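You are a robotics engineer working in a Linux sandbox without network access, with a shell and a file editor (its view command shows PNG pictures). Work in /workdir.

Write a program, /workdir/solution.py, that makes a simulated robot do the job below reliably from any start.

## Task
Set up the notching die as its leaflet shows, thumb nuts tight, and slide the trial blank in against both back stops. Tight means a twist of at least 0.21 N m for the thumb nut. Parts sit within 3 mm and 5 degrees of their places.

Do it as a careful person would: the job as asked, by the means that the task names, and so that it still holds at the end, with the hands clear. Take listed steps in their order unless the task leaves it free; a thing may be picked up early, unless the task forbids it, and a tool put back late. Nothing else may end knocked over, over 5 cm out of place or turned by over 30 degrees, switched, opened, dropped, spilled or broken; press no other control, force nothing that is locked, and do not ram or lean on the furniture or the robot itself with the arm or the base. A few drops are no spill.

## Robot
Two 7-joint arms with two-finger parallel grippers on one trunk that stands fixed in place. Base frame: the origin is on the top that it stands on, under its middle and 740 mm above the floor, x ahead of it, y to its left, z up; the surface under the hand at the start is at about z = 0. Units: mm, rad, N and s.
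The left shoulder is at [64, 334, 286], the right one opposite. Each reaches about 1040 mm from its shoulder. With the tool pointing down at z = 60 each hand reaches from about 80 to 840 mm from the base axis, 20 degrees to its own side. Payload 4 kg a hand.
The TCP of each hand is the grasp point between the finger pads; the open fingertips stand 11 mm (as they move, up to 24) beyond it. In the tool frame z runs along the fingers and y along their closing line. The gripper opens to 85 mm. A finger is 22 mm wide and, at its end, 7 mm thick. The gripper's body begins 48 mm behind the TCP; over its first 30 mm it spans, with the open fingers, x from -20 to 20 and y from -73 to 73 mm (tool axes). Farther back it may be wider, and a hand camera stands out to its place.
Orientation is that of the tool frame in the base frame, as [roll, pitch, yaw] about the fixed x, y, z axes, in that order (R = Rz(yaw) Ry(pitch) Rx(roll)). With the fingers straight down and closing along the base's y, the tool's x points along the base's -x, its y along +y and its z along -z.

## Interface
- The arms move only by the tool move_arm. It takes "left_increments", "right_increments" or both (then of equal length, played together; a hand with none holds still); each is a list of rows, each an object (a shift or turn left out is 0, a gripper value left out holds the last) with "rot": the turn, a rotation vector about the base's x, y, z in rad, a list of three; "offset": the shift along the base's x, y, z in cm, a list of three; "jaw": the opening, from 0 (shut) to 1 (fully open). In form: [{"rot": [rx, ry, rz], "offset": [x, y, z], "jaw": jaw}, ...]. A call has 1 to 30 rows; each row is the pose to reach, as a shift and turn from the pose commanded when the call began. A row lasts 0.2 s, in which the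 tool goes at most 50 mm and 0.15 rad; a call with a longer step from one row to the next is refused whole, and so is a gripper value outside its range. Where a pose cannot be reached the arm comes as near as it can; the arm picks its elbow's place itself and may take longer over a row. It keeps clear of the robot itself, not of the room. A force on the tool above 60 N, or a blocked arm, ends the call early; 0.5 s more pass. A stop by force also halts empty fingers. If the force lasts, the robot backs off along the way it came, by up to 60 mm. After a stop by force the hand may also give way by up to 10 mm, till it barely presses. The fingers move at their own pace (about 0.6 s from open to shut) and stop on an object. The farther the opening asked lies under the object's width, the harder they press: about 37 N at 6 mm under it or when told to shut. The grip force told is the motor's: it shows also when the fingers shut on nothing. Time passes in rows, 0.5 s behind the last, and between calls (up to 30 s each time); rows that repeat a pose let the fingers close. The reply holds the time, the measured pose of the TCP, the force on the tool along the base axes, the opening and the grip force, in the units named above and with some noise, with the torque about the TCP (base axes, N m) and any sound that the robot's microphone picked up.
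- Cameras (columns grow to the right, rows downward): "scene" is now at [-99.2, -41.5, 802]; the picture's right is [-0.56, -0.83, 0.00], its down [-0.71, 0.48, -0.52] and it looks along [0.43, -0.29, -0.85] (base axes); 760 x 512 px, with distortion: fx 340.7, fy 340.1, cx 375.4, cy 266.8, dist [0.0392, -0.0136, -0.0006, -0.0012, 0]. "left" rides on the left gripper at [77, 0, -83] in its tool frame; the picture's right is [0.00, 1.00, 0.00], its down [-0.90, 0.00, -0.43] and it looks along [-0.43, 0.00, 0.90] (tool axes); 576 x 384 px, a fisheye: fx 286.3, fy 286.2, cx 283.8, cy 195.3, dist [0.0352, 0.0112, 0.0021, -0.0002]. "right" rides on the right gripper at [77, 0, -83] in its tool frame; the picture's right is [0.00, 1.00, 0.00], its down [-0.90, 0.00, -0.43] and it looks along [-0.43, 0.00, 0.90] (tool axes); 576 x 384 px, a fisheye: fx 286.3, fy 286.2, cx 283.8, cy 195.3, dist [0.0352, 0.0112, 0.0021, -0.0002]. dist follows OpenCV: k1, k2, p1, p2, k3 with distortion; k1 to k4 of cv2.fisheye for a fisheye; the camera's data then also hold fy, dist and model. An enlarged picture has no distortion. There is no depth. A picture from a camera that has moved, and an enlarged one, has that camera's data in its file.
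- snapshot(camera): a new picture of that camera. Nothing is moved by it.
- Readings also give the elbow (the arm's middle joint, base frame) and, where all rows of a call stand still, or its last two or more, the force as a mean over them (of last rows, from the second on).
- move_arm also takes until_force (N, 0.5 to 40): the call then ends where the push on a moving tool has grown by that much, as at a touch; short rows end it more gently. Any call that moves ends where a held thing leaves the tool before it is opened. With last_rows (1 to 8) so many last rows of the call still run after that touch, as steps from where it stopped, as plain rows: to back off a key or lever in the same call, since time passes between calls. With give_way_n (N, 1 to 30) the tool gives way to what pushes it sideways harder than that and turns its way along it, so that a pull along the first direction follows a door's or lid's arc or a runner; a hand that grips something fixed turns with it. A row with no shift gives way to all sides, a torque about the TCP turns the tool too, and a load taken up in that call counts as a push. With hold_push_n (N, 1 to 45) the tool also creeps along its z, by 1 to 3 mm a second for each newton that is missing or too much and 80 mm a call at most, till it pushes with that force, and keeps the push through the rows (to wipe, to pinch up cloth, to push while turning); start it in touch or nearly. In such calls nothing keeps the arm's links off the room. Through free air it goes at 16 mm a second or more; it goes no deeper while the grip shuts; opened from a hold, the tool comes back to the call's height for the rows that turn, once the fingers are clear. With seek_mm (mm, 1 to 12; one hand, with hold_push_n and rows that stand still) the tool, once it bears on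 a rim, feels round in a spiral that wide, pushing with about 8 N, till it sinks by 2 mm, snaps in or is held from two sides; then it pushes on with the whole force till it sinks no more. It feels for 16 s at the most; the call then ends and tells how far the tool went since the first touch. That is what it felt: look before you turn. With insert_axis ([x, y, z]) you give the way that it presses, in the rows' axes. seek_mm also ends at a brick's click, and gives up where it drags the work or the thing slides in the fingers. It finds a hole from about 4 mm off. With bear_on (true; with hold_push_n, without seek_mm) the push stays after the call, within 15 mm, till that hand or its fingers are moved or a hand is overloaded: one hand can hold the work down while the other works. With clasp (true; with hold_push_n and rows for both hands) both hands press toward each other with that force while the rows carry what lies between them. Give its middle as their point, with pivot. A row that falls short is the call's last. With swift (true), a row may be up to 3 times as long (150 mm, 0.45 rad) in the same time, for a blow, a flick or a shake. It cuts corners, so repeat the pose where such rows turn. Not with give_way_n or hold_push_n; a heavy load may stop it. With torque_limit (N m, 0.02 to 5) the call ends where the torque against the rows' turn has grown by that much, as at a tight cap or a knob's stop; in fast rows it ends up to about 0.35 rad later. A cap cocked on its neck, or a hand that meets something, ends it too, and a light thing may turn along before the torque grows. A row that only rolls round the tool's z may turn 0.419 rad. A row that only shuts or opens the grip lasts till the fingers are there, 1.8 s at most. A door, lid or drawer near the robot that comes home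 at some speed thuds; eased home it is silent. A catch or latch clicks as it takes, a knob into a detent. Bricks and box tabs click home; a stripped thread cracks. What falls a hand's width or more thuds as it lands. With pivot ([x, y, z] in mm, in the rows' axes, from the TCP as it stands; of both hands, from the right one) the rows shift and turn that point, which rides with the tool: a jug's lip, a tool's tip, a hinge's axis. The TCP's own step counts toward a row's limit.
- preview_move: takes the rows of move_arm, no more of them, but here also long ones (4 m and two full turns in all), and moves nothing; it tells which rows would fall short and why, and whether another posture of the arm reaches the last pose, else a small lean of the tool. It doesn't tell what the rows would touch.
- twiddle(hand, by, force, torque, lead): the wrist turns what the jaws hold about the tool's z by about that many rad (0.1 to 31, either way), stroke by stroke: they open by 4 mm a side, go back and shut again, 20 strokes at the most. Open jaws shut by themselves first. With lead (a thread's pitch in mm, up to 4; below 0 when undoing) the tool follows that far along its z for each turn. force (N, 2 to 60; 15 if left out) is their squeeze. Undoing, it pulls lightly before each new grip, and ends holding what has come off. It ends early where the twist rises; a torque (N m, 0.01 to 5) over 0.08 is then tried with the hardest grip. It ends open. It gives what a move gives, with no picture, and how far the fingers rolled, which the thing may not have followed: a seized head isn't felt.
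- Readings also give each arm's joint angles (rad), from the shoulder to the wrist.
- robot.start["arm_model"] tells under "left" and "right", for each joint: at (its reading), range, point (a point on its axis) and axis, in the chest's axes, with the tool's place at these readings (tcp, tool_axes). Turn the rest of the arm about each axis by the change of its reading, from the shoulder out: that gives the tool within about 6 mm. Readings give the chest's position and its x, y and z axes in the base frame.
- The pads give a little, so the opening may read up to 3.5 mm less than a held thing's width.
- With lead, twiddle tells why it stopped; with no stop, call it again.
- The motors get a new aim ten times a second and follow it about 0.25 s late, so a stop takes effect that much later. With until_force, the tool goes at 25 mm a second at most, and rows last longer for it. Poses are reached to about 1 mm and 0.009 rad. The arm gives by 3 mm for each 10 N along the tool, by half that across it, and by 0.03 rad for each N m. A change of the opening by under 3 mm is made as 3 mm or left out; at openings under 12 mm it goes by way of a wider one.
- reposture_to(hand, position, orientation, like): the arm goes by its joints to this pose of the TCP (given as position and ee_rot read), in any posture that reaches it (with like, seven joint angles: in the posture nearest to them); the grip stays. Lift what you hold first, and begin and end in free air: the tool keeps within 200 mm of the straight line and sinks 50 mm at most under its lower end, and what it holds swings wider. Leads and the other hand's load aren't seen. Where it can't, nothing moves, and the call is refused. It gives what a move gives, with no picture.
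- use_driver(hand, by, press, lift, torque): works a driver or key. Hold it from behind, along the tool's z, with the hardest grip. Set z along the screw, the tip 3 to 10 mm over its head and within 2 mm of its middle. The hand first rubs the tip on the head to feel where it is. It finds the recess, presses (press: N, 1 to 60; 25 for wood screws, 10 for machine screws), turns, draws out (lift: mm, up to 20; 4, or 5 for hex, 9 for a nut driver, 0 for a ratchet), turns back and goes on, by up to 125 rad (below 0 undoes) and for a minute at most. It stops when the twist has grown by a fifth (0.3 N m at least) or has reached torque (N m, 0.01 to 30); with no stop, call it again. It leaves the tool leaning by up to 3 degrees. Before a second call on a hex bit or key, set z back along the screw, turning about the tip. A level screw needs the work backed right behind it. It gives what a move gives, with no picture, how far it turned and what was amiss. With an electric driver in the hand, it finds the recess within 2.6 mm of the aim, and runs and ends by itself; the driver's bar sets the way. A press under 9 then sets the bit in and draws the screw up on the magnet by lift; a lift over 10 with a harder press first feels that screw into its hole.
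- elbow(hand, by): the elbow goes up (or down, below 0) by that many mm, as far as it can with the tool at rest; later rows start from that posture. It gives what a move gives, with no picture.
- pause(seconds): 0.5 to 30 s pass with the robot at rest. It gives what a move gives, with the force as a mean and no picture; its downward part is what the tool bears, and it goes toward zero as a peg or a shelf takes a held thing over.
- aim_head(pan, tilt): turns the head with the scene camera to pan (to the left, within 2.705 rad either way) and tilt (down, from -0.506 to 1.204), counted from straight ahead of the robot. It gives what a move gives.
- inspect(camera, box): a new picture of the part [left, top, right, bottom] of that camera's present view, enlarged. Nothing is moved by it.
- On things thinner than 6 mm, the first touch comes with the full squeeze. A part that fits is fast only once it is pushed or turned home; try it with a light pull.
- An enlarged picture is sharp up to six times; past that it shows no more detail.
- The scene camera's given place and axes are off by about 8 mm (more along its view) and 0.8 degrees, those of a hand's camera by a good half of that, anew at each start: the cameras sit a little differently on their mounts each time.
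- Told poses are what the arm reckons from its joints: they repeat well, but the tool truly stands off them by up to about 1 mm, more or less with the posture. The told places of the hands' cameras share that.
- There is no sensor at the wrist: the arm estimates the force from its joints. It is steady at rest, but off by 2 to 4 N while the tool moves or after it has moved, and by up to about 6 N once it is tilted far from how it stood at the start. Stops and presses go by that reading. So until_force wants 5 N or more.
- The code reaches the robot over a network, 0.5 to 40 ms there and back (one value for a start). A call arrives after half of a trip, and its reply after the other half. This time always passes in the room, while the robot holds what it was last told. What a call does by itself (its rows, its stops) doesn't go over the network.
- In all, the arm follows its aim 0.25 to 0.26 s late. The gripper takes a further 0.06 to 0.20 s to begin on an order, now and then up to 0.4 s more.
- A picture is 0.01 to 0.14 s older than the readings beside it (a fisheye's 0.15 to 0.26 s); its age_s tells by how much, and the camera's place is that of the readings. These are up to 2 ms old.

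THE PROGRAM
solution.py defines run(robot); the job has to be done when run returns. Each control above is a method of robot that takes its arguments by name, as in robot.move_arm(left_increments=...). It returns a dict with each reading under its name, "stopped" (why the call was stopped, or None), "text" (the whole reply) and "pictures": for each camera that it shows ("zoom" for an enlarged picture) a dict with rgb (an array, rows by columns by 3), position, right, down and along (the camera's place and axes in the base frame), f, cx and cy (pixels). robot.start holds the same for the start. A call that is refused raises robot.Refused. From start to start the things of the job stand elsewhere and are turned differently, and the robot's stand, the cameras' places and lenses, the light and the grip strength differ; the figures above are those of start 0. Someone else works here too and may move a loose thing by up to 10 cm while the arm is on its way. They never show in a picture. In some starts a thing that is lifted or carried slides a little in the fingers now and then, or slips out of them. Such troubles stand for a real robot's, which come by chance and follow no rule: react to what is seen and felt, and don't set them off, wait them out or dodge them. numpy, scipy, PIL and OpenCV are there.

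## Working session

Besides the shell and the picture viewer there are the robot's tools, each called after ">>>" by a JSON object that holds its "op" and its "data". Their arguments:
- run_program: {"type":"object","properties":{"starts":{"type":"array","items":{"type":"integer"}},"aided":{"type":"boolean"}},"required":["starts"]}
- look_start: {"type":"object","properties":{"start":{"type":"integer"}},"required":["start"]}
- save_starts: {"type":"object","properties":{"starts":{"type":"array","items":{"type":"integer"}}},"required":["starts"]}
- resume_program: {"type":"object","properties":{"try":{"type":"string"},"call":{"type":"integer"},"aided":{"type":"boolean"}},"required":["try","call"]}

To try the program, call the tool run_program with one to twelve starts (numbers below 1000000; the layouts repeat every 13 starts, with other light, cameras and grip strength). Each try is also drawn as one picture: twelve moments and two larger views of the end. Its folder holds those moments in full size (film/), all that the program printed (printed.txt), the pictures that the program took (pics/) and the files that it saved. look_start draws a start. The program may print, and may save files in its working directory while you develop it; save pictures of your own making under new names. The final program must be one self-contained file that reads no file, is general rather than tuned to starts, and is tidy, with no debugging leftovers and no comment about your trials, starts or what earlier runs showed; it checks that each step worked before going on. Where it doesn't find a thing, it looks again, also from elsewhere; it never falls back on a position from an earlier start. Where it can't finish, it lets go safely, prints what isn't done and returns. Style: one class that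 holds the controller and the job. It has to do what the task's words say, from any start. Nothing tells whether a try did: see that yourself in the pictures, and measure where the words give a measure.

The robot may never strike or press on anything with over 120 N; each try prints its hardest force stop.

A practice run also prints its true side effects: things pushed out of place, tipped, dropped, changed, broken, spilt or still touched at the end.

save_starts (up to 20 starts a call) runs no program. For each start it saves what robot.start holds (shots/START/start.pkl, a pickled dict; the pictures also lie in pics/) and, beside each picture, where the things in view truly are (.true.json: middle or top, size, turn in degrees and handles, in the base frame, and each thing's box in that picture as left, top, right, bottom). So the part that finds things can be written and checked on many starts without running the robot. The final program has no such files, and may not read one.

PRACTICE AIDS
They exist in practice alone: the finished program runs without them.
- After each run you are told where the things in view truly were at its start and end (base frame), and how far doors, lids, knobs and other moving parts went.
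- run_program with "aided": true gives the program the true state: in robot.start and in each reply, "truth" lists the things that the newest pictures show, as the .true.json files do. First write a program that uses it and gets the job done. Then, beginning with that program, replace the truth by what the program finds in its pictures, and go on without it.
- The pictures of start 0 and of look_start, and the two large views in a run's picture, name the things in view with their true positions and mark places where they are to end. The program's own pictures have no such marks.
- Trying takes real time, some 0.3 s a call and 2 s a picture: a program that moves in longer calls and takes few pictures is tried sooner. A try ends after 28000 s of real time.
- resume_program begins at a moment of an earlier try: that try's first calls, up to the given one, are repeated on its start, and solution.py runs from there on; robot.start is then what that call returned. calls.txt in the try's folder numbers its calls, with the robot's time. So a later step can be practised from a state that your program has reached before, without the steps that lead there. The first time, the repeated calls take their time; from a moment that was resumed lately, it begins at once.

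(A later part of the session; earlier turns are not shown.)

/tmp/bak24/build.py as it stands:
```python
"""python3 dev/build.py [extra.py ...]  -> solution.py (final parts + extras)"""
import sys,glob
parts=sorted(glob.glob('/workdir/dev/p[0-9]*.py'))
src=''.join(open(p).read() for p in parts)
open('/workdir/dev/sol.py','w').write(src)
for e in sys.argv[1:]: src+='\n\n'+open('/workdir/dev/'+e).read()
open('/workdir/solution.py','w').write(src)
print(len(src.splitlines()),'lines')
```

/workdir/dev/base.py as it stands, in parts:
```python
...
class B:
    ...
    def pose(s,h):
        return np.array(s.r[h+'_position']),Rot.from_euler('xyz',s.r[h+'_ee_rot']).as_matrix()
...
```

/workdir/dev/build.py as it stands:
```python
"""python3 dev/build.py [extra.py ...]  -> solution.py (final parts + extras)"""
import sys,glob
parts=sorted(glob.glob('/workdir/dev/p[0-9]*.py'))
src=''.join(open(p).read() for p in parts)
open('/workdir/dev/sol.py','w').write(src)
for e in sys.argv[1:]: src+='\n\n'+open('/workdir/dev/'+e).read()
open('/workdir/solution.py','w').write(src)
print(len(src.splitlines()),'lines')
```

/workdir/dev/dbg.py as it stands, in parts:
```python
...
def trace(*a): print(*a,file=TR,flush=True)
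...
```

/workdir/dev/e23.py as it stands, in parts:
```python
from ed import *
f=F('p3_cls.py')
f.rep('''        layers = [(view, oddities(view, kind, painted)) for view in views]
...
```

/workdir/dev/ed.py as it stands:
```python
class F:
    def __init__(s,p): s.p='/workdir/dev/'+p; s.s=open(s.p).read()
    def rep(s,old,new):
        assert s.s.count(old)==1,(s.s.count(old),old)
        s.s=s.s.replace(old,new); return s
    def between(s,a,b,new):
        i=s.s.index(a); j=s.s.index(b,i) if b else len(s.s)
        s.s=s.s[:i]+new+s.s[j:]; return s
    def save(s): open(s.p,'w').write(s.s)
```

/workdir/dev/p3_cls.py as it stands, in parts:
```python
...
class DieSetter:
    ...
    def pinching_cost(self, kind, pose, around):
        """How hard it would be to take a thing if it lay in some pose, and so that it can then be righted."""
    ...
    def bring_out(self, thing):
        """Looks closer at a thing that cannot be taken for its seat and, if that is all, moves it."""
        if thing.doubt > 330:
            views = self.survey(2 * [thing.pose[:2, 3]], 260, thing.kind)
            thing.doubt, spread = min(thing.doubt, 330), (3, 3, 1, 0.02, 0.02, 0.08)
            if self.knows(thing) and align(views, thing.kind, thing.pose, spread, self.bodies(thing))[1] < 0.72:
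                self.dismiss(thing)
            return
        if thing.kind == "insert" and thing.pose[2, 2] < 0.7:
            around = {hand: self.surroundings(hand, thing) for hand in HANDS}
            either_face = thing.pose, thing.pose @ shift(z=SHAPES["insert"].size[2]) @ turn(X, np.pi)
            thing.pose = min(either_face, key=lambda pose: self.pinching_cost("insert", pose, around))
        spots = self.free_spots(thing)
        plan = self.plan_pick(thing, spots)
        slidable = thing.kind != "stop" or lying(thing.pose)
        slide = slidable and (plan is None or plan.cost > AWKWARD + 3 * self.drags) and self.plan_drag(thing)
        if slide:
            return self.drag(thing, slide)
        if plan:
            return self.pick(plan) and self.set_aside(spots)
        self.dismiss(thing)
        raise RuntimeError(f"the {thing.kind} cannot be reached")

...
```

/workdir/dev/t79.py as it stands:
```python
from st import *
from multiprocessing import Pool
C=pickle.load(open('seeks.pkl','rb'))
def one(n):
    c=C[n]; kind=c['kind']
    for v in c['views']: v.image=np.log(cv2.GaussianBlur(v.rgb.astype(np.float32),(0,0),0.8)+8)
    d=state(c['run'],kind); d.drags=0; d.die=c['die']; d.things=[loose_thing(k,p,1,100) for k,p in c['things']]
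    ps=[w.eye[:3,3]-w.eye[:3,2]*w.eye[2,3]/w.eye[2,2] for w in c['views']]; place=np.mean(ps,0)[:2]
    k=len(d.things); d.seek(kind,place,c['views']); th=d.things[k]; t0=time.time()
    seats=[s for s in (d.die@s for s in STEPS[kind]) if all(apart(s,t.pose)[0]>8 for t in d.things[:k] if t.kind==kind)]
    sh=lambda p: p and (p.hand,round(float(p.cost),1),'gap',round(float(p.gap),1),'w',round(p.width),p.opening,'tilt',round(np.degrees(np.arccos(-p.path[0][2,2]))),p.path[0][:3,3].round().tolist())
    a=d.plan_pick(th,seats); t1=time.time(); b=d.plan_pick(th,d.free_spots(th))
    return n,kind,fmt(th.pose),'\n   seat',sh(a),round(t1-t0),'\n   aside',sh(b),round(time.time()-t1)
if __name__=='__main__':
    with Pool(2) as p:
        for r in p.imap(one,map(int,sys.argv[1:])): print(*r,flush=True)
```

```bash
cd /workdir/dev; cat > e24.py <<'E'
from ed import *
f=F('p3_cls.py')
f.rep('''key=lambda pose: self.pinching_cost("insert", pose, around))''','''key=lambda pose: (self.pinching_cost("insert", pose, around), -pose[2, 1]))''')
f.save()
E
python3 e24.py; python3 build.py dbg.py x9.py; sed -i 's/th=d.things\[k\]; t0=time.time()/th=d.things[k]; t0=time.time()\n    if kind=="insert" and th.pose[2,1]<-.7: th.pose=th.pose@shift(z=14)@turn(X,np.pi)/' t79.py; OMP_NUM_THREADS=1 timeout 570 python3 t79.py 37 35; awk '/INJECT insert/{on=1} on' ../runs/027_start1010/trace.txt | grep -E "^(>>|<<)" | grep -vE "^>> (find|recover|seated|seek|set_aside)|<< pick True|<< find" | uniq | sed -n 14,44p | cut -c1-130
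```

```text
2533 lines
37 insert [374.0, 275.8, 64.3] yaw -94.7 tilt 90.1 
   seat None 0 
   aside ('right', 9.6, 'gap', 7.7, 'w', 48, 66, 'tilt', 0, [367.0, 276.0, 93.0]) 15
35 insert [376.1, 276.0, 64.1] yaw -95.0 tilt 93.6 
   seat None 0 
   aside ('right', 9.7, 'gap', 4.6, 'w', 48, 66, 'tilt', 4, [368.0, 277.0, 87.0]) 15
<< seek ['[359.4, 276.8, 64.3] yaw -94.2 tilt 91.1 m0.98']
>> bring_out insert [359.4, 276.8, 64.3] yaw -94.2 tilt 91.1
<< FAIL bring_out the insert cannot be reached
<< seek ['[373.7, 275.8, 64.4] yaw -95.2 tilt 89.3 m0.90']
>> bring_out insert [373.7, 275.8, 64.4] yaw -95.2 tilt 89.3
<< FAIL bring_out the insert cannot be reached
>> bring_out insert [274.6, 231.1, 15.0] yaw -0.5 tilt 90.0
<< FAIL bring_out the insert cannot be reached
<< seek ['[359.6, 276.7, 64.4] yaw -94.8 tilt 90.5 m0.95']
>> bring_out insert [359.6, 276.7, 64.4] yaw -94.8 tilt 90.5
<< FAIL bring_out the insert cannot be reached
<< seek ['[357.3, 265.5, 70.3] yaw 77.4 tilt 99.9 m0.79']
>> bring_out insert [357.3, 265.5, 70.3] yaw 77.4 tilt 99.9
>> pick insert [357.3, 265.5, 70.3] yaw 77.4 tilt 99.9 left cost 10.46 tilt 10
>> bring_out insert [240.4, -26.6, 35.7] yaw -60.0 tilt 89.9
>> bring_out insert [224.1, -26.3, 15.0] yaw 119.9 tilt 90.0
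<< FAIL bring_out the insert cannot be reached
>> bring_out insert [240.4, -26.6, 35.7] yaw -60.0 tilt 89.9
>> pick insert [240.4, -26.6, 35.7] yaw -60.0 tilt 89.9 left cost 3.51 tilt 40
<< pick False
>> bring_out insert [221.3, -27.6, 15.0] yaw 120.1 tilt 90.0
>> pick insert [233.4, -20.6, 15.0] yaw 120.1 tilt 90.0 left cost 4.02 tilt 40
<< pick False
>> bring_out insert [223.7, -26.6, 14.9] yaw 120.0 tilt 90.0
>> pick insert [235.9, -19.6, 14.9] yaw 120.0 tilt 90.0 left cost 3.69 tilt 40
>> pick insert [363.8, -176.4, -1.1] yaw 179.9 tilt 0.1 left cost 1.55 tilt 0
>> put 
<< seated (True, '[57.3, 95.2, 49.3] yaw 90.3 tilt 0.3')
>> pick stop [408.0, -261.1, 0.0] yaw 0.0 tilt 0.0 left cost 0.41 tilt 0
>> INJECT stop [11.  4.] 0.1
<< seated (False, '[67.7, -42.0, 51.2] yaw -0.0 tilt 0.2')
```

```bash
cd /workdir/dev; for r in 1008 1004; do grep -B9 -m1 "arm fell short" ../runs/027_start$r/trace.txt | grep -v "inspect$\|  view" | cut -c1-230; done; grep -c "fell short" ../runs/02[4-7]*/trace.txt | grep -v ":0"
```

```text
   TRUTH [([424.0, -343.0, 7.0], -150.0, 90), ([398.0, -490.0, 66.0], 117.0, 0)]
>> pick stop [430.7, -356.0, 7.4] yaw -150.4 tilt 90.3 right cost 4.40 tilt 40
#325 t=853.7 reposture_to r n=0 p=[423.5, -336.3, 148.7] F=[-1.6, 0.0, -0.7] o=22.7 q=[-0.13, 0.49, 0.02, 1.81, -0.17, 1.08, -0.82]   
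#326 t=856.5 reposture_to r n=0 p=[381.6, -316.4, 95.7] F=[-0.9, 0.0, 0.1] o=22.7 q=[0.68, 0.58, 0.52, 2.04, 0.05, 0.81, -1.33]   
#327 t=859.3 reposture_to r n=0 p=[387.3, -278.7, 142.1] F=[-0.8, -1.0, -1.1] o=22.7 q=[1.51, 0.66, 1.04, 2.27, 0.28, 0.55, -1.85]   
#328 t=860.2 move_arm r n=2 p=[387.2, -278.8, 142.1] F=[-0.7, -0.9, -1.4] o=30.7 q=[1.52, 0.65, 1.05, 2.28, 0.28, 0.54, -1.85]   
#330 t=862.9 move_arm r n=21 p=[384.8, -285.1, 118.3] F=[-1.8, 0.1, -1.6] o=30.7 q=[1.63, 0.79, 1.18, 2.52, 0.24, 0.07, -2.04]   
<< FAIL pick the right hand did not get through: the arm fell short
<< find [([445.0, -870.0, 8.0], 0.89)]
   TRUTH [([349.0, -540.0, 66.0], 162.0, 0)]
>> pick stop [445.1, -870.5, 7.8] yaw -90.1 tilt 89.9 right cost 4.09 tilt 40
#324 t=787.0 reposture_to r n=0 p=[357.7, -871.3, 252.7] F=[-1.0, -0.2, -2.2] o=22.7 q=[-1.79, 0.81, -0.81, 1.29, -0.12, 0.97, 1.29]   
#325 t=788.5 reposture_to r n=0 p=[358.0, -870.8, 112.4] F=[-0.8, -0.3, -0.1] o=22.7 q=[-1.78, 1.0, -0.74, 1.44, -0.13, 0.69, 1.46]   
#326 t=789.4 move_arm r n=2 p=[357.2, -871.0, 113.2] F=[1.1, 1.0, -1.6] o=31.0 q=[-1.77, 1.0, -0.73, 1.43, -0.13, 0.7, 1.46]   
#328 t=792.7 move_arm r n=10 p=[386.5, -900.7, 61.8] F=[0.6, 0.1, 1.4] o=30.2 q=[-1.4, 1.62, -0.62, 0.04, -0.23, 1.88, 1.02]   
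<< FAIL pick the right hand did not get through: the arm fell short
../runs/026_start213/trace.txt:13
../runs/027_start1004/trace.txt:1
../runs/027_start1008/trace.txt:1
```

```bash
cd /workdir/dev; python3 build.py dbg.py
```

```text
2505 lines
```

>>> {"op": "run_program", "data": {"starts": [220,221,222,223,224,226,228,229,231,232]}}

```text
start 220: the program ran to its end; ended at 2918 s after 909 calls; force stops 0; side effects: none; picture: runs/028_start220/film.png
truly, at the start (base frame, mm): die insert middle [214.0, 189.0, 7.0], turned -19.0 degrees; die insert middle [119.0, 228.0, 7.0], turned -177.0 degrees; die insert middle [212.0, 71.0, 7.0], turned 111.0 degrees; die insert middle [265.0, -255.0, 7.0], turned 18.0 degrees; back stop middle [172.0, -141.0, 20.0], turned -107.0 degrees; side gauge middle [469.0, 462.0, 4.0], turned -143.0 degrees; stripper bar middle [328.0, 412.0, 5.0], turned -13.0 degrees; back stop middle [447.0, -200.0, 15.0], turned 41.0 degrees; side gauge middle [378.0, -246.0, 4.0], turned 171.0 degrees; stripper bar middle [303.0, -47.0, 5.0], turned 90.0 degrees; trial blank middle [202.0, 452.0, 40.0], turned -77.0 degrees; thumb nut middle [432.0, -48.0, 8.0], turned -137.0 degrees; thumb nut middle [407.0, -135.0, 8.0], turned 166.0 degrees; stop holder middle [165.0, -162.0, 9.0], turned -107.0 degrees; die leaflet middle [621.0, 97.0, 133.0], turned -90.0 degrees; blank stand middle [217.0, 455.0, 20.0], turned -77.0 degrees
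truly, at the end (base frame, mm): die insert middle [274.0, 265.0, 57.0], turned 90.0 degrees; die insert middle [274.0, 75.0, 57.0], turned -91.0 degrees; die insert middle [388.0, 265.0, 57.0], turned 90.0 degrees; die insert middle [388.0, 75.0, 57.0], turned -90.0 degrees; back stop middle [399.0, 130.0, 66.0], turned -17.0 degrees; side gauge middle [331.0, 63.0, 68.0], turned 90.0 degrees; stripper bar middle [331.0, 73.0, 77.0], turned -90.0 degrees; back stop middle [399.0, 210.0, 66.0], turned -19.0 degrees; side gauge middle [331.0, 276.0, 68.0], turned -90.0 degrees; stripper bar middle [331.0, 267.0, 77.0], turned 90.0 degrees; trial blank middle [332.0, 170.0, 65.0], turned -90.0 degrees; thumb nut middle [331.0, 63.0, 89.0], turned -136.0 degrees; thumb nut middle [331.0, 277.0, 89.0], turned 165.0 degrees; folded work shirt middle [250.0, -602.0, 29.0], turned -89.0 degrees; clamp nut middle [236.0, 685.0, 9.0], turned 90.0 degrees; clamp nut middle [236.0, 625.0, 9.0], turned 90.0 degrees
Trying again, since the nut cannot be reached.
Trying again, since the nut cannot be reached.
Trying again, since the nut cannot be reached.
Trying again, since the nut cannot be reached.
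Trying again, since the nut cannot be reached.
The die is set up and the blank is in.

start 221: the program ran to its end; ended at 1385 s after 495 calls; force stops 0; side effects: none; picture: runs/028_start221/film.png
truly, at the start (base frame, mm): die insert middle [57.0, -241.0, 7.0], turned -126.0 degrees; die insert middle [145.0, -406.0, 7.0], turned 179.0 degrees; die insert middle [198.0, -974.0, 7.0], turned 176.0 degrees; die insert middle [437.0, -870.0, 7.0], turned -43.0 degrees; back stop middle [285.0, -801.0, 15.0], turned 131.0 degrees; side gauge middle [554.0, -100.0, 4.0], turned 147.0 degrees; stripper bar middle [520.0, -261.0, 5.0], turned -90.0 degrees; back stop middle [467.0, -963.0, 15.0], turned -61.0 degrees; side gauge middle [160.0, -742.0, 4.0], turned -83.0 degrees; stripper bar middle [351.0, -764.0, 5.0], turned 0.0 degrees; trial blank middle [322.0, -246.0, 40.0], turned -115.0 degrees; thumb nut middle [169.0, -623.0, 8.0], turned 99.0 degrees; thumb nut middle [452.0, -697.0, 8.0], turned -48.0 degrees; hairpin strap middle [439.0, -45.0, 6.0], turned -90.0 degrees; hairpin strap middle [371.0, -45.0, 6.0], turned -90.0 degrees; clamp washer middle [301.0, -72.0, 15.0], turned -90.0 degrees
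truly, at the end (base frame, mm): die insert middle [274.0, -435.0, 57.0], turned 90.0 degrees; die insert middle [388.0, -435.0, 57.0], turned 90.0 degrees; die insert middle [388.0, -625.0, 57.0], turned -90.0 degrees; die insert middle [274.0, -625.0, 57.0], turned -90.0 degrees; back stop middle [399.0, -490.0, 66.0], turned 12.0 degrees; side gauge middle [331.0, -423.0, 68.0], turned 90.0 degrees; stripper bar middle [331.0, -627.0, 77.0], turned -90.0 degrees; back stop middle [399.0, -570.0, 66.0], turned -178.0 degrees; side gauge middle [331.0, -637.0, 68.0], turned 90.0 degrees; stripper bar middle [331.0, -433.0, 77.0], turned 90.0 degrees; trial blank middle [332.0, -530.0, 65.0], turned 90.0 degrees; thumb nut middle [331.0, -637.0, 89.0], turned -15.0 degrees; thumb nut middle [331.0, -423.0, 89.0], turned -48.0 degrees; piercing die middle [256.0, 495.0, 15.0], turned -90.0 degrees
Trying again, since the insert slipped.
Trying again, since the stripper slipped.
The die is set up and the blank is in.

start 222: the program ran to its end; ended at 1589 s after 453 calls; force stops 0; side effects: none; picture: runs/028_start222/film.png
truly, at the start (base frame, mm): die insert middle [159.0, 205.0, 7.0], turned -98.0 degrees; die insert middle [292.0, 548.0, 7.0], turned 17.0 degrees; die insert middle [442.0, -167.0, 7.0], turned 43.0 degrees; die insert middle [430.0, 4.0, 7.0], turned 39.0 degrees; back stop middle [173.0, -43.0, 15.0], turned 85.0 degrees; side gauge middle [565.0, 535.0, 4.0], turned 167.0 degrees; stripper bar middle [423.0, 421.0, 5.0], turned 32.0 degrees; back stop middle [149.0, -210.0, 15.0], turned -100.0 degrees; side gauge middle [89.0, -142.0, 4.0], turned 74.0 degrees; stripper bar middle [182.0, 56.0, 5.0],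 turned 25.0 degrees; trial blank middle [253.0, 426.0, 40.0], turned -98.0 degrees; thumb nut middle [329.0, -45.0, 8.0], turned 106.0 degrees; thumb nut middle [276.0, -72.0, 8.0], turned 81.0 degrees; die leaflet middle [603.0, 150.0, 133.0], turned -87.0 degrees; stop holder middle [291.0, -165.0, 9.0], turned -90.0 degrees; blank stand middle [268.0, 424.0, 20.0], turned -98.0 degrees
truly, at the end (base frame, mm): die insert middle [274.0, 75.0, 57.0], turned -90.0 degrees; die insert middle [388.0, 75.0, 57.0], turned -90.0 degrees; die insert middle [274.0, 265.0, 57.0], turned 90.0 degrees; die insert middle [388.0, 265.0, 57.0], turned 90.0 degrees; back stop middle [399.0, 210.0, 66.0], turned -159.0 degrees; side gauge middle [331.0, 63.0, 68.0], turned -90.0 degrees; stripper bar middle [331.0, 267.0, 77.0], turned 90.0 degrees; back stop middle [399.0, 131.0, 66.0], turned 49.0 degrees; side gauge middle [331.0, 276.0, 68.0], turned 90.0 degrees; stripper bar middle [331.0, 73.0, 77.0], turned -90.0 degrees; trial blank middle [332.0, 170.0, 65.0], turned -90.0 degrees; thumb nut middle [331.0, 64.0, 89.0], turned -140.0 degrees; thumb nut middle [331.0, 277.0, 89.0], turned 105.0 degrees; folded work shirt middle [250.0, -602.0, 29.0], turned -89.0 degrees; clamp nut middle [236.0, 685.0, 9.0], turned 90.0 degrees; clamp nut middle [236.0, 625.0, 9.0], turned 90.0 degrees
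The die is set up and the blank is in.

start 223: the program ran to its end; ended at 1517 s after 490 calls; force stops 0; side effects: none; picture: runs/028_start223/film.png
truly, at the start (base frame, mm): die insert middle [119.0, 211.0, 7.0], turned 142.0 degrees; die insert middle [167.0, 393.0, 7.0], turned 81.0 degrees; die insert middle [72.0, -125.0, 7.0], turned -156.0 degrees; die insert middle [149.0, 14.0, 7.0], turned 39.0 degrees; back stop middle [237.0, -31.0, 15.0], turned -13.0 degrees; side gauge middle [622.0, 481.0, 4.0], turned 39.0 degrees; stripper bar middle [473.0, 426.0, 5.0], turned -12.0 degrees; back stop middle [376.0, -252.0, 15.0], turned 27.0 degrees; side gauge middle [460.0, -168.0, 4.0], turned 101.0 degrees; stripper bar middle [362.0, -49.0, 5.0], turned 1.0 degrees; trial blank middle [284.0, 467.0, 40.0], turned -60.0 degrees; thumb nut middle [482.0, -53.0, 8.0], turned -48.0 degrees; thumb nut middle [190.0, -54.0, 8.0], turned 88.0 degrees; blank stand middle [297.0, 474.0, 20.0], turned -60.0 degrees; clamp washer middle [301.0, 628.0, 15.0], turned -90.0 degrees; hairpin strap middle [371.0, 655.0, 6.0], turned -90.0 degrees
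truly, at the end (base frame, mm): die insert middle [274.0, 75.0, 57.0], turned -90.0 degrees; die insert middle [388.0, 265.0, 57.0], turned 90.0 degrees; die insert middle [388.0, 75.0, 57.0], turned -90.0 degrees; die insert middle [274.0, 265.0, 57.0], turned 90.0 degrees; back stop middle [399.0, 210.0, 66.0], turned -103.0 degrees; side gauge middle [331.0, 277.0, 68.0], turned -90.0 degrees; stripper bar middle [331.0, 73.0, 77.0], turned -90.0 degrees; back stop middle [399.0, 130.0, 66.0], turned -20.0 degrees; side gauge middle [331.0, 63.0, 68.0], turned 90.0 degrees; stripper bar middle [331.0, 267.0, 77.0], turned 90.0 degrees; trial blank middle [332.0, 169.0, 65.0], turned -90.0 degrees; thumb nut middle [331.0, 277.0, 89.0], turned 39.0 degrees; thumb nut middle [331.0, 64.0, 89.0], turned 114.0 degrees; folded work shirt middle [250.0, -602.0, 29.0], turned -89.0 degrees; clamp nut middle [236.0, 685.0, 9.0], turned 90.0 degrees; clamp nut middle [236.0, 625.0, 9.0], turned 90.0 degrees
Trying again, since the stop slipped.
Trying again, since the gauge slipped.
The die is set up and the blank is in.

start 224: the program ran to its end; ended at 1409 s after 475 calls; force stops 0; side effects: none; picture: runs/028_start224/film.png
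truly, at the start (base frame, mm): die insert middle [121.0, -219.0, 7.0], turned -142.0 degrees; die insert middle [152.0, -376.0, 7.0], turned -33.0 degrees; die insert middle [116.0, -483.0, 7.0], turned 138.0 degrees; die insert middle [64.0, -762.0, 7.0], turned 167.0 degrees; back stop middle [283.0, -820.0, 15.0], turned -77.0 degrees; side gauge middle [538.0, -235.0, 4.0], turned 155.0 degrees; stripper bar middle [407.0, -340.0, 5.0], turned 162.0 degrees; back stop middle [284.0, -873.0, 15.0], turned -78.0 degrees; side gauge middle [432.0, -746.0, 4.0], turned -168.0 degrees; stripper bar middle [353.0, -843.0, 5.0], turned -1.0 degrees; trial blank middle [276.0, -300.0, 40.0], turned -75.0 degrees; thumb nut middle [189.0, -742.0, 8.0], turned 58.0 degrees; thumb nut middle [135.0, -824.0, 8.0], turned 120.0 degrees; die leaflet middle [575.0, -541.0, 133.0], turned -91.0 degrees; blank stand middle [290.0, -296.0, 20.0], turned -75.0 degrees; clamping leaflet middle [547.0, 170.0, 133.0], turned -90.0 degrees
truly, at the end (base frame, mm): die insert middle [338.0, -675.0, 57.0], turned -90.0 degrees; die insert middle [224.0, -675.0, 57.0], turned -90.0 degrees; die insert middle [224.0, -485.0, 57.0], turned 90.0 degrees; die insert middle [338.0, -485.0, 57.0], turned 90.0 degrees; back stop middle [349.0, -620.0, 66.0], turned 163.0 degrees; side gauge middle [282.0, -687.0, 68.0], turned 90.0 degrees; stripper bar middle [281.0, -677.0, 77.0], turned -90.0 degrees; back stop middle [349.0, -540.0, 66.0], turned -140.0 degrees; side gauge middle [282.0, -473.0, 68.0], turned -90.0 degrees; stripper bar middle [282.0, -483.0, 77.0], turned 90.0 degrees; trial blank middle [282.0, -580.0, 65.0], turned -90.0 degrees; thumb nut middle [281.0, -473.0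, 89.0], turned 128.0 degrees; thumb nut middle [281.0, -686.0, 89.0], turned -145.0 degrees; piercing die middle [206.0, 445.0, 15.0], turned -90.0 degrees
Trying again, since no hand can slide the blank.
The die is set up and the blank is in.

start 226: the program ran to its end; ended at 2059 s after 671 calls; force stops 0; side effects: none; picture: runs/028_start226/film.png
truly, at the start (base frame, mm): die insert middle [214.0, -504.0, 7.0], turned 0.0 degrees; die insert middle [403.0, -148.0, 7.0], turned 4.0 degrees; die insert middle [194.0, -429.0, 7.0], turned -161.0 degrees; die insert middle [186.0, -639.0, 7.0], turned 142.0 degrees; back stop middle [212.0, -742.0, 15.0], turned -39.0 degrees; side gauge middle [635.0, -250.0, 4.0], turned 36.0 degrees; stripper bar middle [197.0, -306.0, 5.0], turned 92.0 degrees; back stop middle [104.0, -900.0, 15.0], turned -130.0 degrees; side gauge middle [461.0, -870.0, 4.0], turned -105.0 degrees; stripper bar middle [73.0, -753.0, 5.0], turned 69.0 degrees; trial blank middle [340.0, -252.0, 40.0], turned -95.0 degrees; thumb nut middle [272.0, -704.0, 8.0], turned 75.0 degrees; thumb nut middle [256.0, -767.0, 8.0], turned 71.0 degrees; hairpin strap middle [439.0, -45.0, 6.0], turned -90.0 degrees; clamping leaflet middle [597.0, 220.0, 133.0], turned -90.0 degrees; hairpin strap middle [371.0, -45.0, 6.0], turned -90.0 degrees
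truly, at the end (base frame, mm): die insert middle [274.0, -625.0, 57.0], turned -90.0 degrees; die insert middle [388.0, -625.0, 57.0], turned -90.0 degrees; die insert middle [274.0, -435.0, 57.0], turned 90.0 degrees; die insert middle [388.0, -435.0, 57.0], turned 90.0 degrees; back stop middle [399.0, -490.0, 66.0], turned -110.0 degrees; side gauge middle [331.0, -637.0, 68.0], turned -90.0 degrees; stripper bar middle [331.0, -627.0, 77.0], turned -90.0 degrees; back stop middle [399.0, -569.0, 66.0], turned -44.0 degrees; side gauge middle [331.0, -424.0, 68.0], turned -90.0 degrees; stripper bar middle [331.0, -434.0, 77.0], turned 90.0 degrees; trial blank middle [332.0, -530.0, 65.0], turned 90.0 degrees; thumb nut middle [331.0, -423.0, 89.0], turned 102.0 degrees; thumb nut middle [331.0, -637.0, 89.0], turned 20.0 degrees; piercing die middle [256.0, 495.0, 15.0], turned -90.0 degrees
Trying again, since the stripper slipped.
Trying again, since the blank lies otherwise than it was seen.
Trying again, since the blank lies otherwise than it was seen.
Trying again, since the blank lies otherwise than it was seen.
Trying again, since the blank lies otherwise than it was seen.
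Trying again, since the blank lies otherwise than it was seen.
The die is set up and the blank is in.

start 228: the program ran to its end; ended at 1222 s after 436 calls; force stops 0; side effects: none; picture: runs/028_start228/film.png
truly, at the start (base frame, mm): die insert middle [219.0, -514.0, 7.0], turned 58.0 degrees; die insert middle [49.0, -441.0, 7.0], turned -150.0 degrees; die insert middle [195.0, -626.0, 7.0], turned 74.0 degrees; die insert middle [149.0, -454.0, 7.0], turned 43.0 degrees; back stop middle [223.0, -787.0, 7.0], turned 97.0 degrees; side gauge middle [438.0, -156.0, 4.0], turned 81.0 degrees; stripper bar middle [535.0, -252.0, 5.0], turned 111.0 degrees; back stop middle [80.0, -822.0, 15.0], turned -4.0 degrees; side gauge middle [379.0, -969.0, 4.0], turned -158.0 degrees; stripper bar middle [459.0, -622.0, 5.0], turned -166.0 degrees; trial blank middle [250.0, -241.0, 40.0], turned -64.0 degrees; thumb nut middle [442.0, -746.0, 8.0], turned 52.0 degrees; thumb nut middle [242.0, -717.0, 8.0], turned -126.0 degrees; hairpin strap middle [439.0, -45.0, 6.0], turned -90.0 degrees; hairpin strap middle [371.0, -45.0, 6.0], turned -90.0 degrees; clamp washer middle [301.0, -72.0, 15.0], turned -90.0 degrees
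truly, at the end (base frame, mm): die insert middle [388.0, -435.0, 57.0], turned 90.0 degrees; die insert middle [388.0, -625.0, 57.0], turned -90.0 degrees; die insert middle [274.0, -625.0, 57.0], turned -90.0 degrees; die insert middle [274.0, -435.0, 57.0], turned 90.0 degrees; back stop middle [399.0, -569.0, 66.0], turned -15.0 degrees; side gauge middle [331.0, -637.0, 68.0], turned -90.0 degrees; stripper bar middle [332.0, -433.0, 77.0], turned 90.0 degrees; back stop middle [399.0, -489.0, 66.0], turned 116.0 degrees; side gauge middle [332.0, -423.0, 68.0], turned 90.0 degrees; stripper bar middle [331.0, -627.0, 77.0], turned -90.0 degrees; trial blank middle [332.0, -530.0, 65.0], turned -90.0 degrees; thumb nut middle [331.0, -636.0, 89.0], turned 107.0 degrees; thumb nut middle [331.0, -423.0, 89.0], turned -98.0 degrees; stop holder middle [272.0, -824.0, 9.0], turned -85.0 degrees; piercing die middle [256.0, 495.0, 15.0], turned -90.0 degrees
The die is set up and the blank is in.

start 229: the program ran to its end; ended at 1575 s after 510 calls; force stops 0; side effects: none; picture: runs/028_start229/film.png
truly, at the start (base frame, mm): die insert middle [171.0, 232.0, 7.0], turned 2.0 degrees; die insert middle [300.0, 370.0, 7.0], turned 166.0 degrees; die insert middle [108.0, -3.0, 7.0], turned 158.0 degrees; die insert middle [378.0, -282.0, 7.0], turned 57.0 degrees; back stop middle [278.0, -54.0, 7.0], turned -64.0 degrees; side gauge middle [441.0, 175.0, 4.0], turned -16.0 degrees; stripper bar middle [181.0, 457.0, 5.0], turned -148.0 degrees; back stop middle [330.0, -147.0, 15.0], turned 53.0 degrees; side gauge middle [105.0, -176.0, 4.0], turned 108.0 degrees; stripper bar middle [426.0, -149.0, 5.0], turned 58.0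 degrees; trial blank middle [394.0, 456.0, 40.0], turned -73.0 degrees; thumb nut middle [203.0, 165.0, 8.0], turned 77.0 degrees; thumb nut middle [199.0, 80.0, 8.0], turned 30.0 degrees; blank stand middle [408.0, 460.0, 20.0], turned -73.0 degrees; stop holder middle [250.0, -104.0, 9.0], turned -63.0 degrees; hairpin strap middle [439.0, 655.0, 6.0], turned -90.0 degrees
truly, at the end (base frame, mm): die insert middle [274.0, 265.0, 57.0], turned 90.0 degrees; die insert middle [388.0, 75.0, 57.0], turned -90.0 degrees; die insert middle [274.0, 75.0, 57.0], turned -90.0 degrees; die insert middle [388.0, 265.0, 57.0], turned 90.0 degrees; back stop middle [399.0, 210.0, 66.0], turned -48.0 degrees; side gauge middle [331.0, 64.0, 68.0], turned -90.0 degrees; stripper bar middle [331.0, 74.0, 77.0], turned -90.0 degrees; back stop middle [399.0, 130.0, 66.0], turned -8.0 degrees; side gauge middle [331.0, 277.0, 68.0], turned 90.0 degrees; stripper bar middle [331.0, 267.0, 77.0], turned 90.0 degrees; trial blank middle [332.0, 170.0, 65.0], turned 90.0 degrees; thumb nut middle [331.0, 277.0, 89.0], turned 13.0 degrees; thumb nut middle [331.0, 64.0, 89.0], turned 61.0 degrees; folded work shirt middle [250.0, -602.0, 29.0], turned -89.0 degrees; clamp nut middle [236.0, 685.0, 9.0], turned 90.0 degrees; clamp nut middle [236.0, 625.0, 9.0], turned 90.0 degrees
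Trying again, since the gauge was not gripped.
Trying again, since the right arm finds no free way.
The die is set up and the blank is in.

start 231: the program ran to its end; ended at 1390 s after 453 calls; force stops 0; side effects: none; picture: runs/028_start231/film.png
truly, at the start (base frame, mm): die insert middle [149.0, 246.0, 7.0], turned 168.0 degrees; die insert middle [501.0, 522.0, 7.0], turned 51.0 degrees; die insert middle [410.0, -168.0, 7.0], turned -114.0 degrees; die insert middle [258.0, -13.0, 7.0], turned 88.0 degrees; back stop middle [201.0, -87.0, 15.0], turned -92.0 degrees; side gauge middle [583.0, 485.0, 4.0], turned -158.0 degrees; stripper bar middle [253.0, 394.0, 5.0], turned 115.0 degrees; back stop middle [268.0, -283.0, 15.0], turned -63.0 degrees; side gauge middle [441.0, -38.0, 4.0], turned -18.0 degrees; stripper bar middle [535.0, -144.0, 5.0], turned 14.0 degrees; trial blank middle [415.0, 406.0, 40.0], turned -90.0 degrees; thumb nut middle [114.0, 58.0, 8.0], turned -82.0 degrees; thumb nut middle [373.0, -105.0, 8.0], turned 108.0 degrees; blank stand middle [430.0, 406.0, 20.0], turned -90.0 degrees; die leaflet middle [626.0, 158.0, 133.0], turned -89.0 degrees; stop holder middle [291.0, -165.0, 9.0], turned -90.0 degrees
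truly, at the end (base frame, mm): die insert middle [274.0, 75.0, 57.0], turned -91.0 degrees; die insert middle [388.0, 75.0, 57.0], turned -89.0 degrees; die insert middle [274.0, 265.0, 57.0], turned 90.0 degrees; die insert middle [388.0, 265.0, 57.0], turned 90.0 degrees; back stop middle [399.0, 210.0, 66.0], turned -152.0 degrees; side gauge middle [331.0, 276.0, 68.0], turned 90.0 degrees; stripper bar middle [331.0, 73.0, 77.0], turned -90.0 degrees; back stop middle [399.0, 130.0, 66.0], turned 27.0 degrees; side gauge middle [331.0, 63.0, 68.0], turned -90.0 degrees; stripper bar middle [331.0, 266.0, 77.0], turned 90.0 degrees; trial blank middle [332.0, 171.0, 65.0], turned -90.0 degrees; thumb nut middle [331.0, 277.0, 89.0], turned -115.0 degrees; thumb nut middle [331.0, 64.0, 89.0], turned -165.0 degrees; folded work shirt middle [250.0, -602.0, 29.0], turned -89.0 degrees; clamp nut middle [236.0, 685.0, 9.0], turned 90.0 degrees; clamp nut middle [236.0, 625.0, 9.0], turned 90.0 degrees
The die is set up and the blank is in.

start 232: the program ran to its end; ended at 2175 s after 695 calls; force stops 0; side effects: nd rack tipped; picture: runs/028_start232/film.png
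truly, at the start (base frame, mm): die insert middle [460.0, -267.0, 7.0], turned 138.0 degrees; die insert middle [232.0, -48.0, 7.0], turned -6.0 degrees; die insert middle [216.0, -355.0, 7.0], turned -134.0 degrees; die insert middle [195.0, -646.0, 7.0], turned 43.0 degrees; back stop middle [225.0, -777.0, 20.0], turned -59.0 degrees; side gauge middle [598.0, -141.0, 4.0], turned 54.0 degrees; stripper bar middle [362.0, -142.0, 5.0], turned -3.0 degrees; back stop middle [316.0, -873.0, 15.0], turned 104.0 degrees; side gauge middle [421.0, -814.0, 4.0], turned 6.0 degrees; stripper bar middle [448.0, -475.0, 5.0], turned 17.0 degrees; trial blank middle [223.0, -192.0, 40.0], turned -126.0 degrees; thumb nut middle [357.0, -707.0, 8.0], turned 104.0 degrees; thumb nut middle [421.0, -600.0, 8.0], turned 101.0 degrees; stop holder middle [237.0, -796.0, 9.0], turned -59.0 degrees; hairpin strap middle [439.0, 55.0, 6.0], turned -90.0 degrees; hairpin strap middle [371.0, 55.0, 6.0], turned -90.0 degrees
truly, at the end (base frame, mm): die insert middle [274.0, -525.0, 57.0], turned -90.0 degrees; die insert middle [274.0, -335.0, 57.0], turned 90.0 degrees; die insert middle [388.0, -335.0, 57.0], turned 90.0 degrees; die insert middle [388.0, -525.0, 57.0], turned -90.0 degrees; back stop middle [399.0, -390.0, 66.0], turned -123.0 degrees; side gauge middle [331.0, -323.0, 68.0], turned -90.0 degrees; stripper bar middle [331.0, -526.0, 77.0], turned -90.0 degrees; back stop middle [399.0, -470.0, 66.0], turned 135.0 degrees; side gauge middle [331.0, -537.0, 68.0], turned -90.0 degrees; stripper bar middle [331.0, -333.0, 77.0], turned 90.0 degrees; trial blank middle [332.0, -429.0, 65.0], turned -90.0 degrees; thumb nut middle [331.0, -537.0, 89.0], turned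 -47.0 degrees; thumb nut middle [331.0, -323.0, 89.0], turned 130.0 degrees; stop holder middle [233.0, -799.0, 14.0], turned -56.0 degrees; piercing die middle [256.0, 595.0, 15.0], turned -90.0 degrees
Trying again, since the nut cannot be reached.
Trying again, since the nut cannot be reached.
Trying again, since the blank slipped.
The die is set up and the blank is in.
```

```bash
cd /workdir/dev; cat > steps.sh <<'E'
#!/bin/bash
# steps.sh RUN FROM_PATTERN LINES
awk -v k="$2" 'index($0,k){on=1} on' /workdir/runs/$1*/trace.txt | grep -E "^(>>|<<)" | grep -vE "^>> (find|recover|put|seated|seek|set_aside|see_|plan_|measure|blank_in)|<< pick True" | uniq | head -${3:-30} | cut -c1-${4:-140}
E
chmod +x steps.sh; ./steps.sh 028_start232 "STATE state_stop" 8; echo; ./steps.sh 028_start232 "STATE state_nut" 44
```

```text
<< find [([316.0, -872.0, 0.0], 0.99), ([225.0, -776.0, 5.0], 0.77)]
>> pick stop [315.9, -871.7, 0.0] yaw 0.0 tilt 0.0 right cost 1.55 tilt 0
<< seated (True, '[67.5, -40.0, 51.6] yaw 30.0 tilt 0.1')
<< find [([225.0, -776.0, 5.0], 0.77)]
>> pick stop [225.1, -775.8, 5.0] yaw 0.0 tilt 0.0 right cost 4.52 tilt 0
<< pick False
<< find [([224.0, -778.0, 0.0], 0.93)]
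>> pick stop [224.2, -777.5, 0.2] yaw 0.0 tilt 0.0 right cost 3.40 tilt 0

<< find [([421.0, -599.0, 0.0], 0.99), ([357.0, -707.0, 0.0], 0.95)]
>> pick nut [356.7, -706.6, 0.0] yaw 0.0 tilt 0.0 right cost 0.08 tilt 0
<< pick False
<< find [([421.0, -599.0, 0.0], 0.99)]
>> pick nut [421.4, -599.5, 0.0] yaw 0.0 tilt 0.0 right cost 0.28 tilt 15
<< seated (True, '[0.2, 106.4, 88.6] yaw 60.0 tilt 0.1')
<< find [([357.0, -705.0, 0.0], 0.96)]
>> pick nut [356.8, -704.9, 0.0] yaw 0.0 tilt 0.0 right cost 0.11 tilt 0
<< pick False
<< seek ['[355.9, -707.0, 0.5] yaw 55.3 tilt 3.4 m0.92']
<< find [([356.0, -707.0, 1.0], 0.92)]
>> bring_out nut [355.9, -707.0, 0.5] yaw 55.3 tilt 3.4
<< FAIL bring_out the nut cannot be reached
<< find [([357.0, -705.0, 0.0], 0.92)]
>> pick nut [357.0, -705.3, 0.0] yaw 0.0 tilt 0.0 right cost 0.09 tilt 0
<< pick False
<< seek ['[355.7, -705.9, 0.3] yaw 39.5 tilt 4.0 m0.96']
<< find [([356.0, -706.0, 0.0], 0.96)]
>> bring_out nut [355.7, -705.9, 0.3] yaw 39.5 tilt 4.0
<< FAIL bring_out the nut cannot be reached
<< find [([356.0, -704.0, 0.0], 0.98)]
>> pick nut [355.7, -704.3, 0.0] yaw 0.0 tilt 0.0 right cost 0.10 tilt 0
<< seated (True, '[0.0, -106.4, 88.4] yaw -120.0 tilt 0.1')
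>> tighten nut [331.1, -322.8, 88.6] yaw 60.0 tilt 0.1
<< tighten [0.3, 106.5, 81.2] yaw -0.0 tilt 0.0
>> tighten nut [331.2, -535.6, 88.4] yaw -120.0 tilt 0.1
<< tighten [0.0, -106.5, 81.3] yaw -0.0 tilt 0.0
<< find [([221.0, -195.0, 40.0], 1.0)]
<< see_blank [222.6, -192.2, 40.8] yaw -35.8 tilt 0.0
<< plan_pinch ('right', 'tip [-29.0, -79.0, -0.0] dir 23 roll 1', 4.77)
>> pinch blank [222.6, -192.2, 40.8] yaw -35.8 tilt 0.0 
>> feed 
<< FAIL feed the blank slipped
<< seek ['[205.3, -877.9, 9.9] yaw 31.1 tilt 8.4 m0.91']
<< find [([205.0, -878.0, 10.0], 0.91)]
<< see_blank [205.4, -878.5, 10.4] yaw 31.2 tilt 8.3
<< plan_pinch None
<< plan_haul ('right', [-241.0, 7.0, 0.0], 10)
>> drag blank [205.4, -878.5, 10.4] yaw 31.2 tilt 8.3 
<< find [([-10.0, -870.0, 10.0], 0.91)]
<< see_blank [0.6, -874.8, 2.4] yaw 33.2 tilt 2.1
<< plan_pinch ('right', 'tip [-42.0, 73.0, 0.0] dir -60 roll 1', 7.4)
>> pinch blank [0.6, -874.8, 2.4] yaw 33.2 tilt 2.1 
>> hand_over
```

```bash
cd /workdir/dev; ./steps.sh 028_start220 "STATE state_nut" 70 120; grep -n "slipped" ../runs/028_start220/trace.txt ../runs/028_start220/printed.txt | head
```

```text
<< find [([407.0, -135.0, 0.0], 0.96), ([433.0, -48.0, 0.0], 0.96)]
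>> pick nut [407.4, -135.1, 0.0] yaw 0.0 tilt 0.0 left cost 0.07 tilt 0
<< pick False
<< find [([433.0, -48.0, 0.0], 0.96)]
>> pick nut [432.9, -47.8, 0.0] yaw 0.0 tilt 0.0 left cost 0.08 tilt 0
<< seated (True, '[0.2, -106.6, 89.0] yaw 30.0 tilt 0.0')
<< find [([407.0, -136.0, 0.0], 0.94)]
>> pick nut [407.4, -135.5, 0.0] yaw 0.0 tilt 0.0 left cost 0.16 tilt 0
<< pick False
<< seek []
<< find [([404.0, -134.0, 0.0], 0.98)]
>> pick nut [403.7, -134.3, 0.0] yaw 0.0 tilt 0.0 left cost 0.18 tilt 0
<< pick False
<< find [([407.0, -136.0, -0.0], 0.97)]
>> pick nut [407.4, -135.8, -0.0] yaw 0.0 tilt 0.0 left cost 0.11 tilt 0
<< pick False
<< seek ['[404.3, -135.8, -0.4] yaw -124.8 tilt 7.7 m0.97']
<< find [([404.0, -136.0, -0.0], 0.97)]
>> bring_out nut [404.3, -135.8, -0.4] yaw -124.8 tilt 7.7
<< FAIL bring_out the nut cannot be reached
<< find [([407.0, -132.0, 0.0], 0.96)]
>> pick nut [407.0, -131.9, 0.0] yaw 0.0 tilt 0.0 left cost 0.18 tilt 0
<< pick False
<< find [([407.0, -135.0, -0.0], 0.98)]
>> pick nut [406.8, -135.4, -0.0] yaw 0.0 tilt 0.0 left cost 0.11 tilt 0
<< pick False
<< seek ['[407.1, -136.4, -1.0] yaw 55.9 tilt 3.2 m0.95']
<< find [([407.0, -136.0, -1.0], 0.95)]
>> bring_out nut [407.1, -136.4, -1.0] yaw 55.9 tilt 3.2
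<< FAIL bring_out the nut cannot be reached
<< find [([403.0, -113.0, 14.0], 0.8)]
>> bring_out nut [403.3, -113.5, 13.6] yaw -92.1 tilt 90.0
<< find [([407.0, -136.0, 0.0], 0.95)]
>> pick nut [407.3, -135.9, 0.0] yaw 0.0 tilt 0.0 left cost 0.15 tilt 0
<< pick False
<< seek ['[407.5, -136.5, -0.5] yaw 30.6 tilt 3.7 m0.96']
<< find [([408.0, -136.0, -0.0], 0.96)]
>> bring_out nut [407.5, -136.5, -0.5] yaw 30.6 tilt 3.7
<< FAIL bring_out the nut cannot be reached
<< find [([404.0, -113.0, 14.0], 0.8)]
>> bring_out nut [404.2, -112.7, 13.6] yaw -103.2 tilt 90.0
<< find [([408.0, -135.0, 0.0], 0.98)]
>> pick nut [408.0, -135.2, 0.0] yaw 0.0 tilt 0.0 left cost 0.14 tilt 0
<< pick False
<< seek ['[405.6, -135.5, 0.1] yaw 93.3 tilt 3.3 m0.92']
<< find [([406.0, -135.0, 0.0], 0.92)]
>> bring_out nut [405.6, -135.5, 0.1] yaw 93.3 tilt 3.3
<< FAIL bring_out the nut cannot be reached
<< find [([404.0, -132.0, 0.0], 0.96)]
>> pick nut [404.2, -131.7, 0.0] yaw 0.0 tilt 0.0 right cost 0.13 tilt 0
<< pick False
<< find [([406.0, -135.0, 0.0], 0.95)]
>> pick nut [406.0, -135.3, 0.0] yaw 0.0 tilt 0.0 right cost 0.01 tilt 0
<< pick False
<< seek ['[405.7, -135.2, -0.0] yaw 122.9 tilt 0.6 m0.97']
<< find [([406.0, -135.0, -0.0], 0.97)]
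>> bring_out nut [405.7, -135.2, -0.0] yaw 122.9 tilt 0.6
<< FAIL bring_out the nut cannot be reached
<< find [([411.0, -116.0, 14.0], 0.72)]
>> pick nut [410.8, -115.6, 13.6] yaw -104.7 tilt 90.0 right cost 8.05 tilt 40
<< pick False
<< find [([406.0, -135.0, -0.0], 0.9)]
>> pick nut [405.7, -135.3, -0.1] yaw 0.1 tilt 0.0 right cost 0.12 tilt 0
<< seated (True, '[0.1, 106.6, 89.0] yaw 30.0 tilt 0.1')
>> tighten nut [331.7, 63.6, 89.0] yaw 29.9 tilt 0.0
<< tighten [-0.9, -106.7, 81.8] yaw 0.1 tilt 0.0
>> tighten nut [332.0, 276.7, 89.0] yaw 29.9 tilt 0.1
<< tighten [-1.3, 106.8, 81.1] yaw 0.1 tilt 0.0
<< find [([203.0, 453.0, 40.0], 1.0)]
<< see_blank [202.7, 452.1, 40.7] yaw 12.8 tilt 0.0
```

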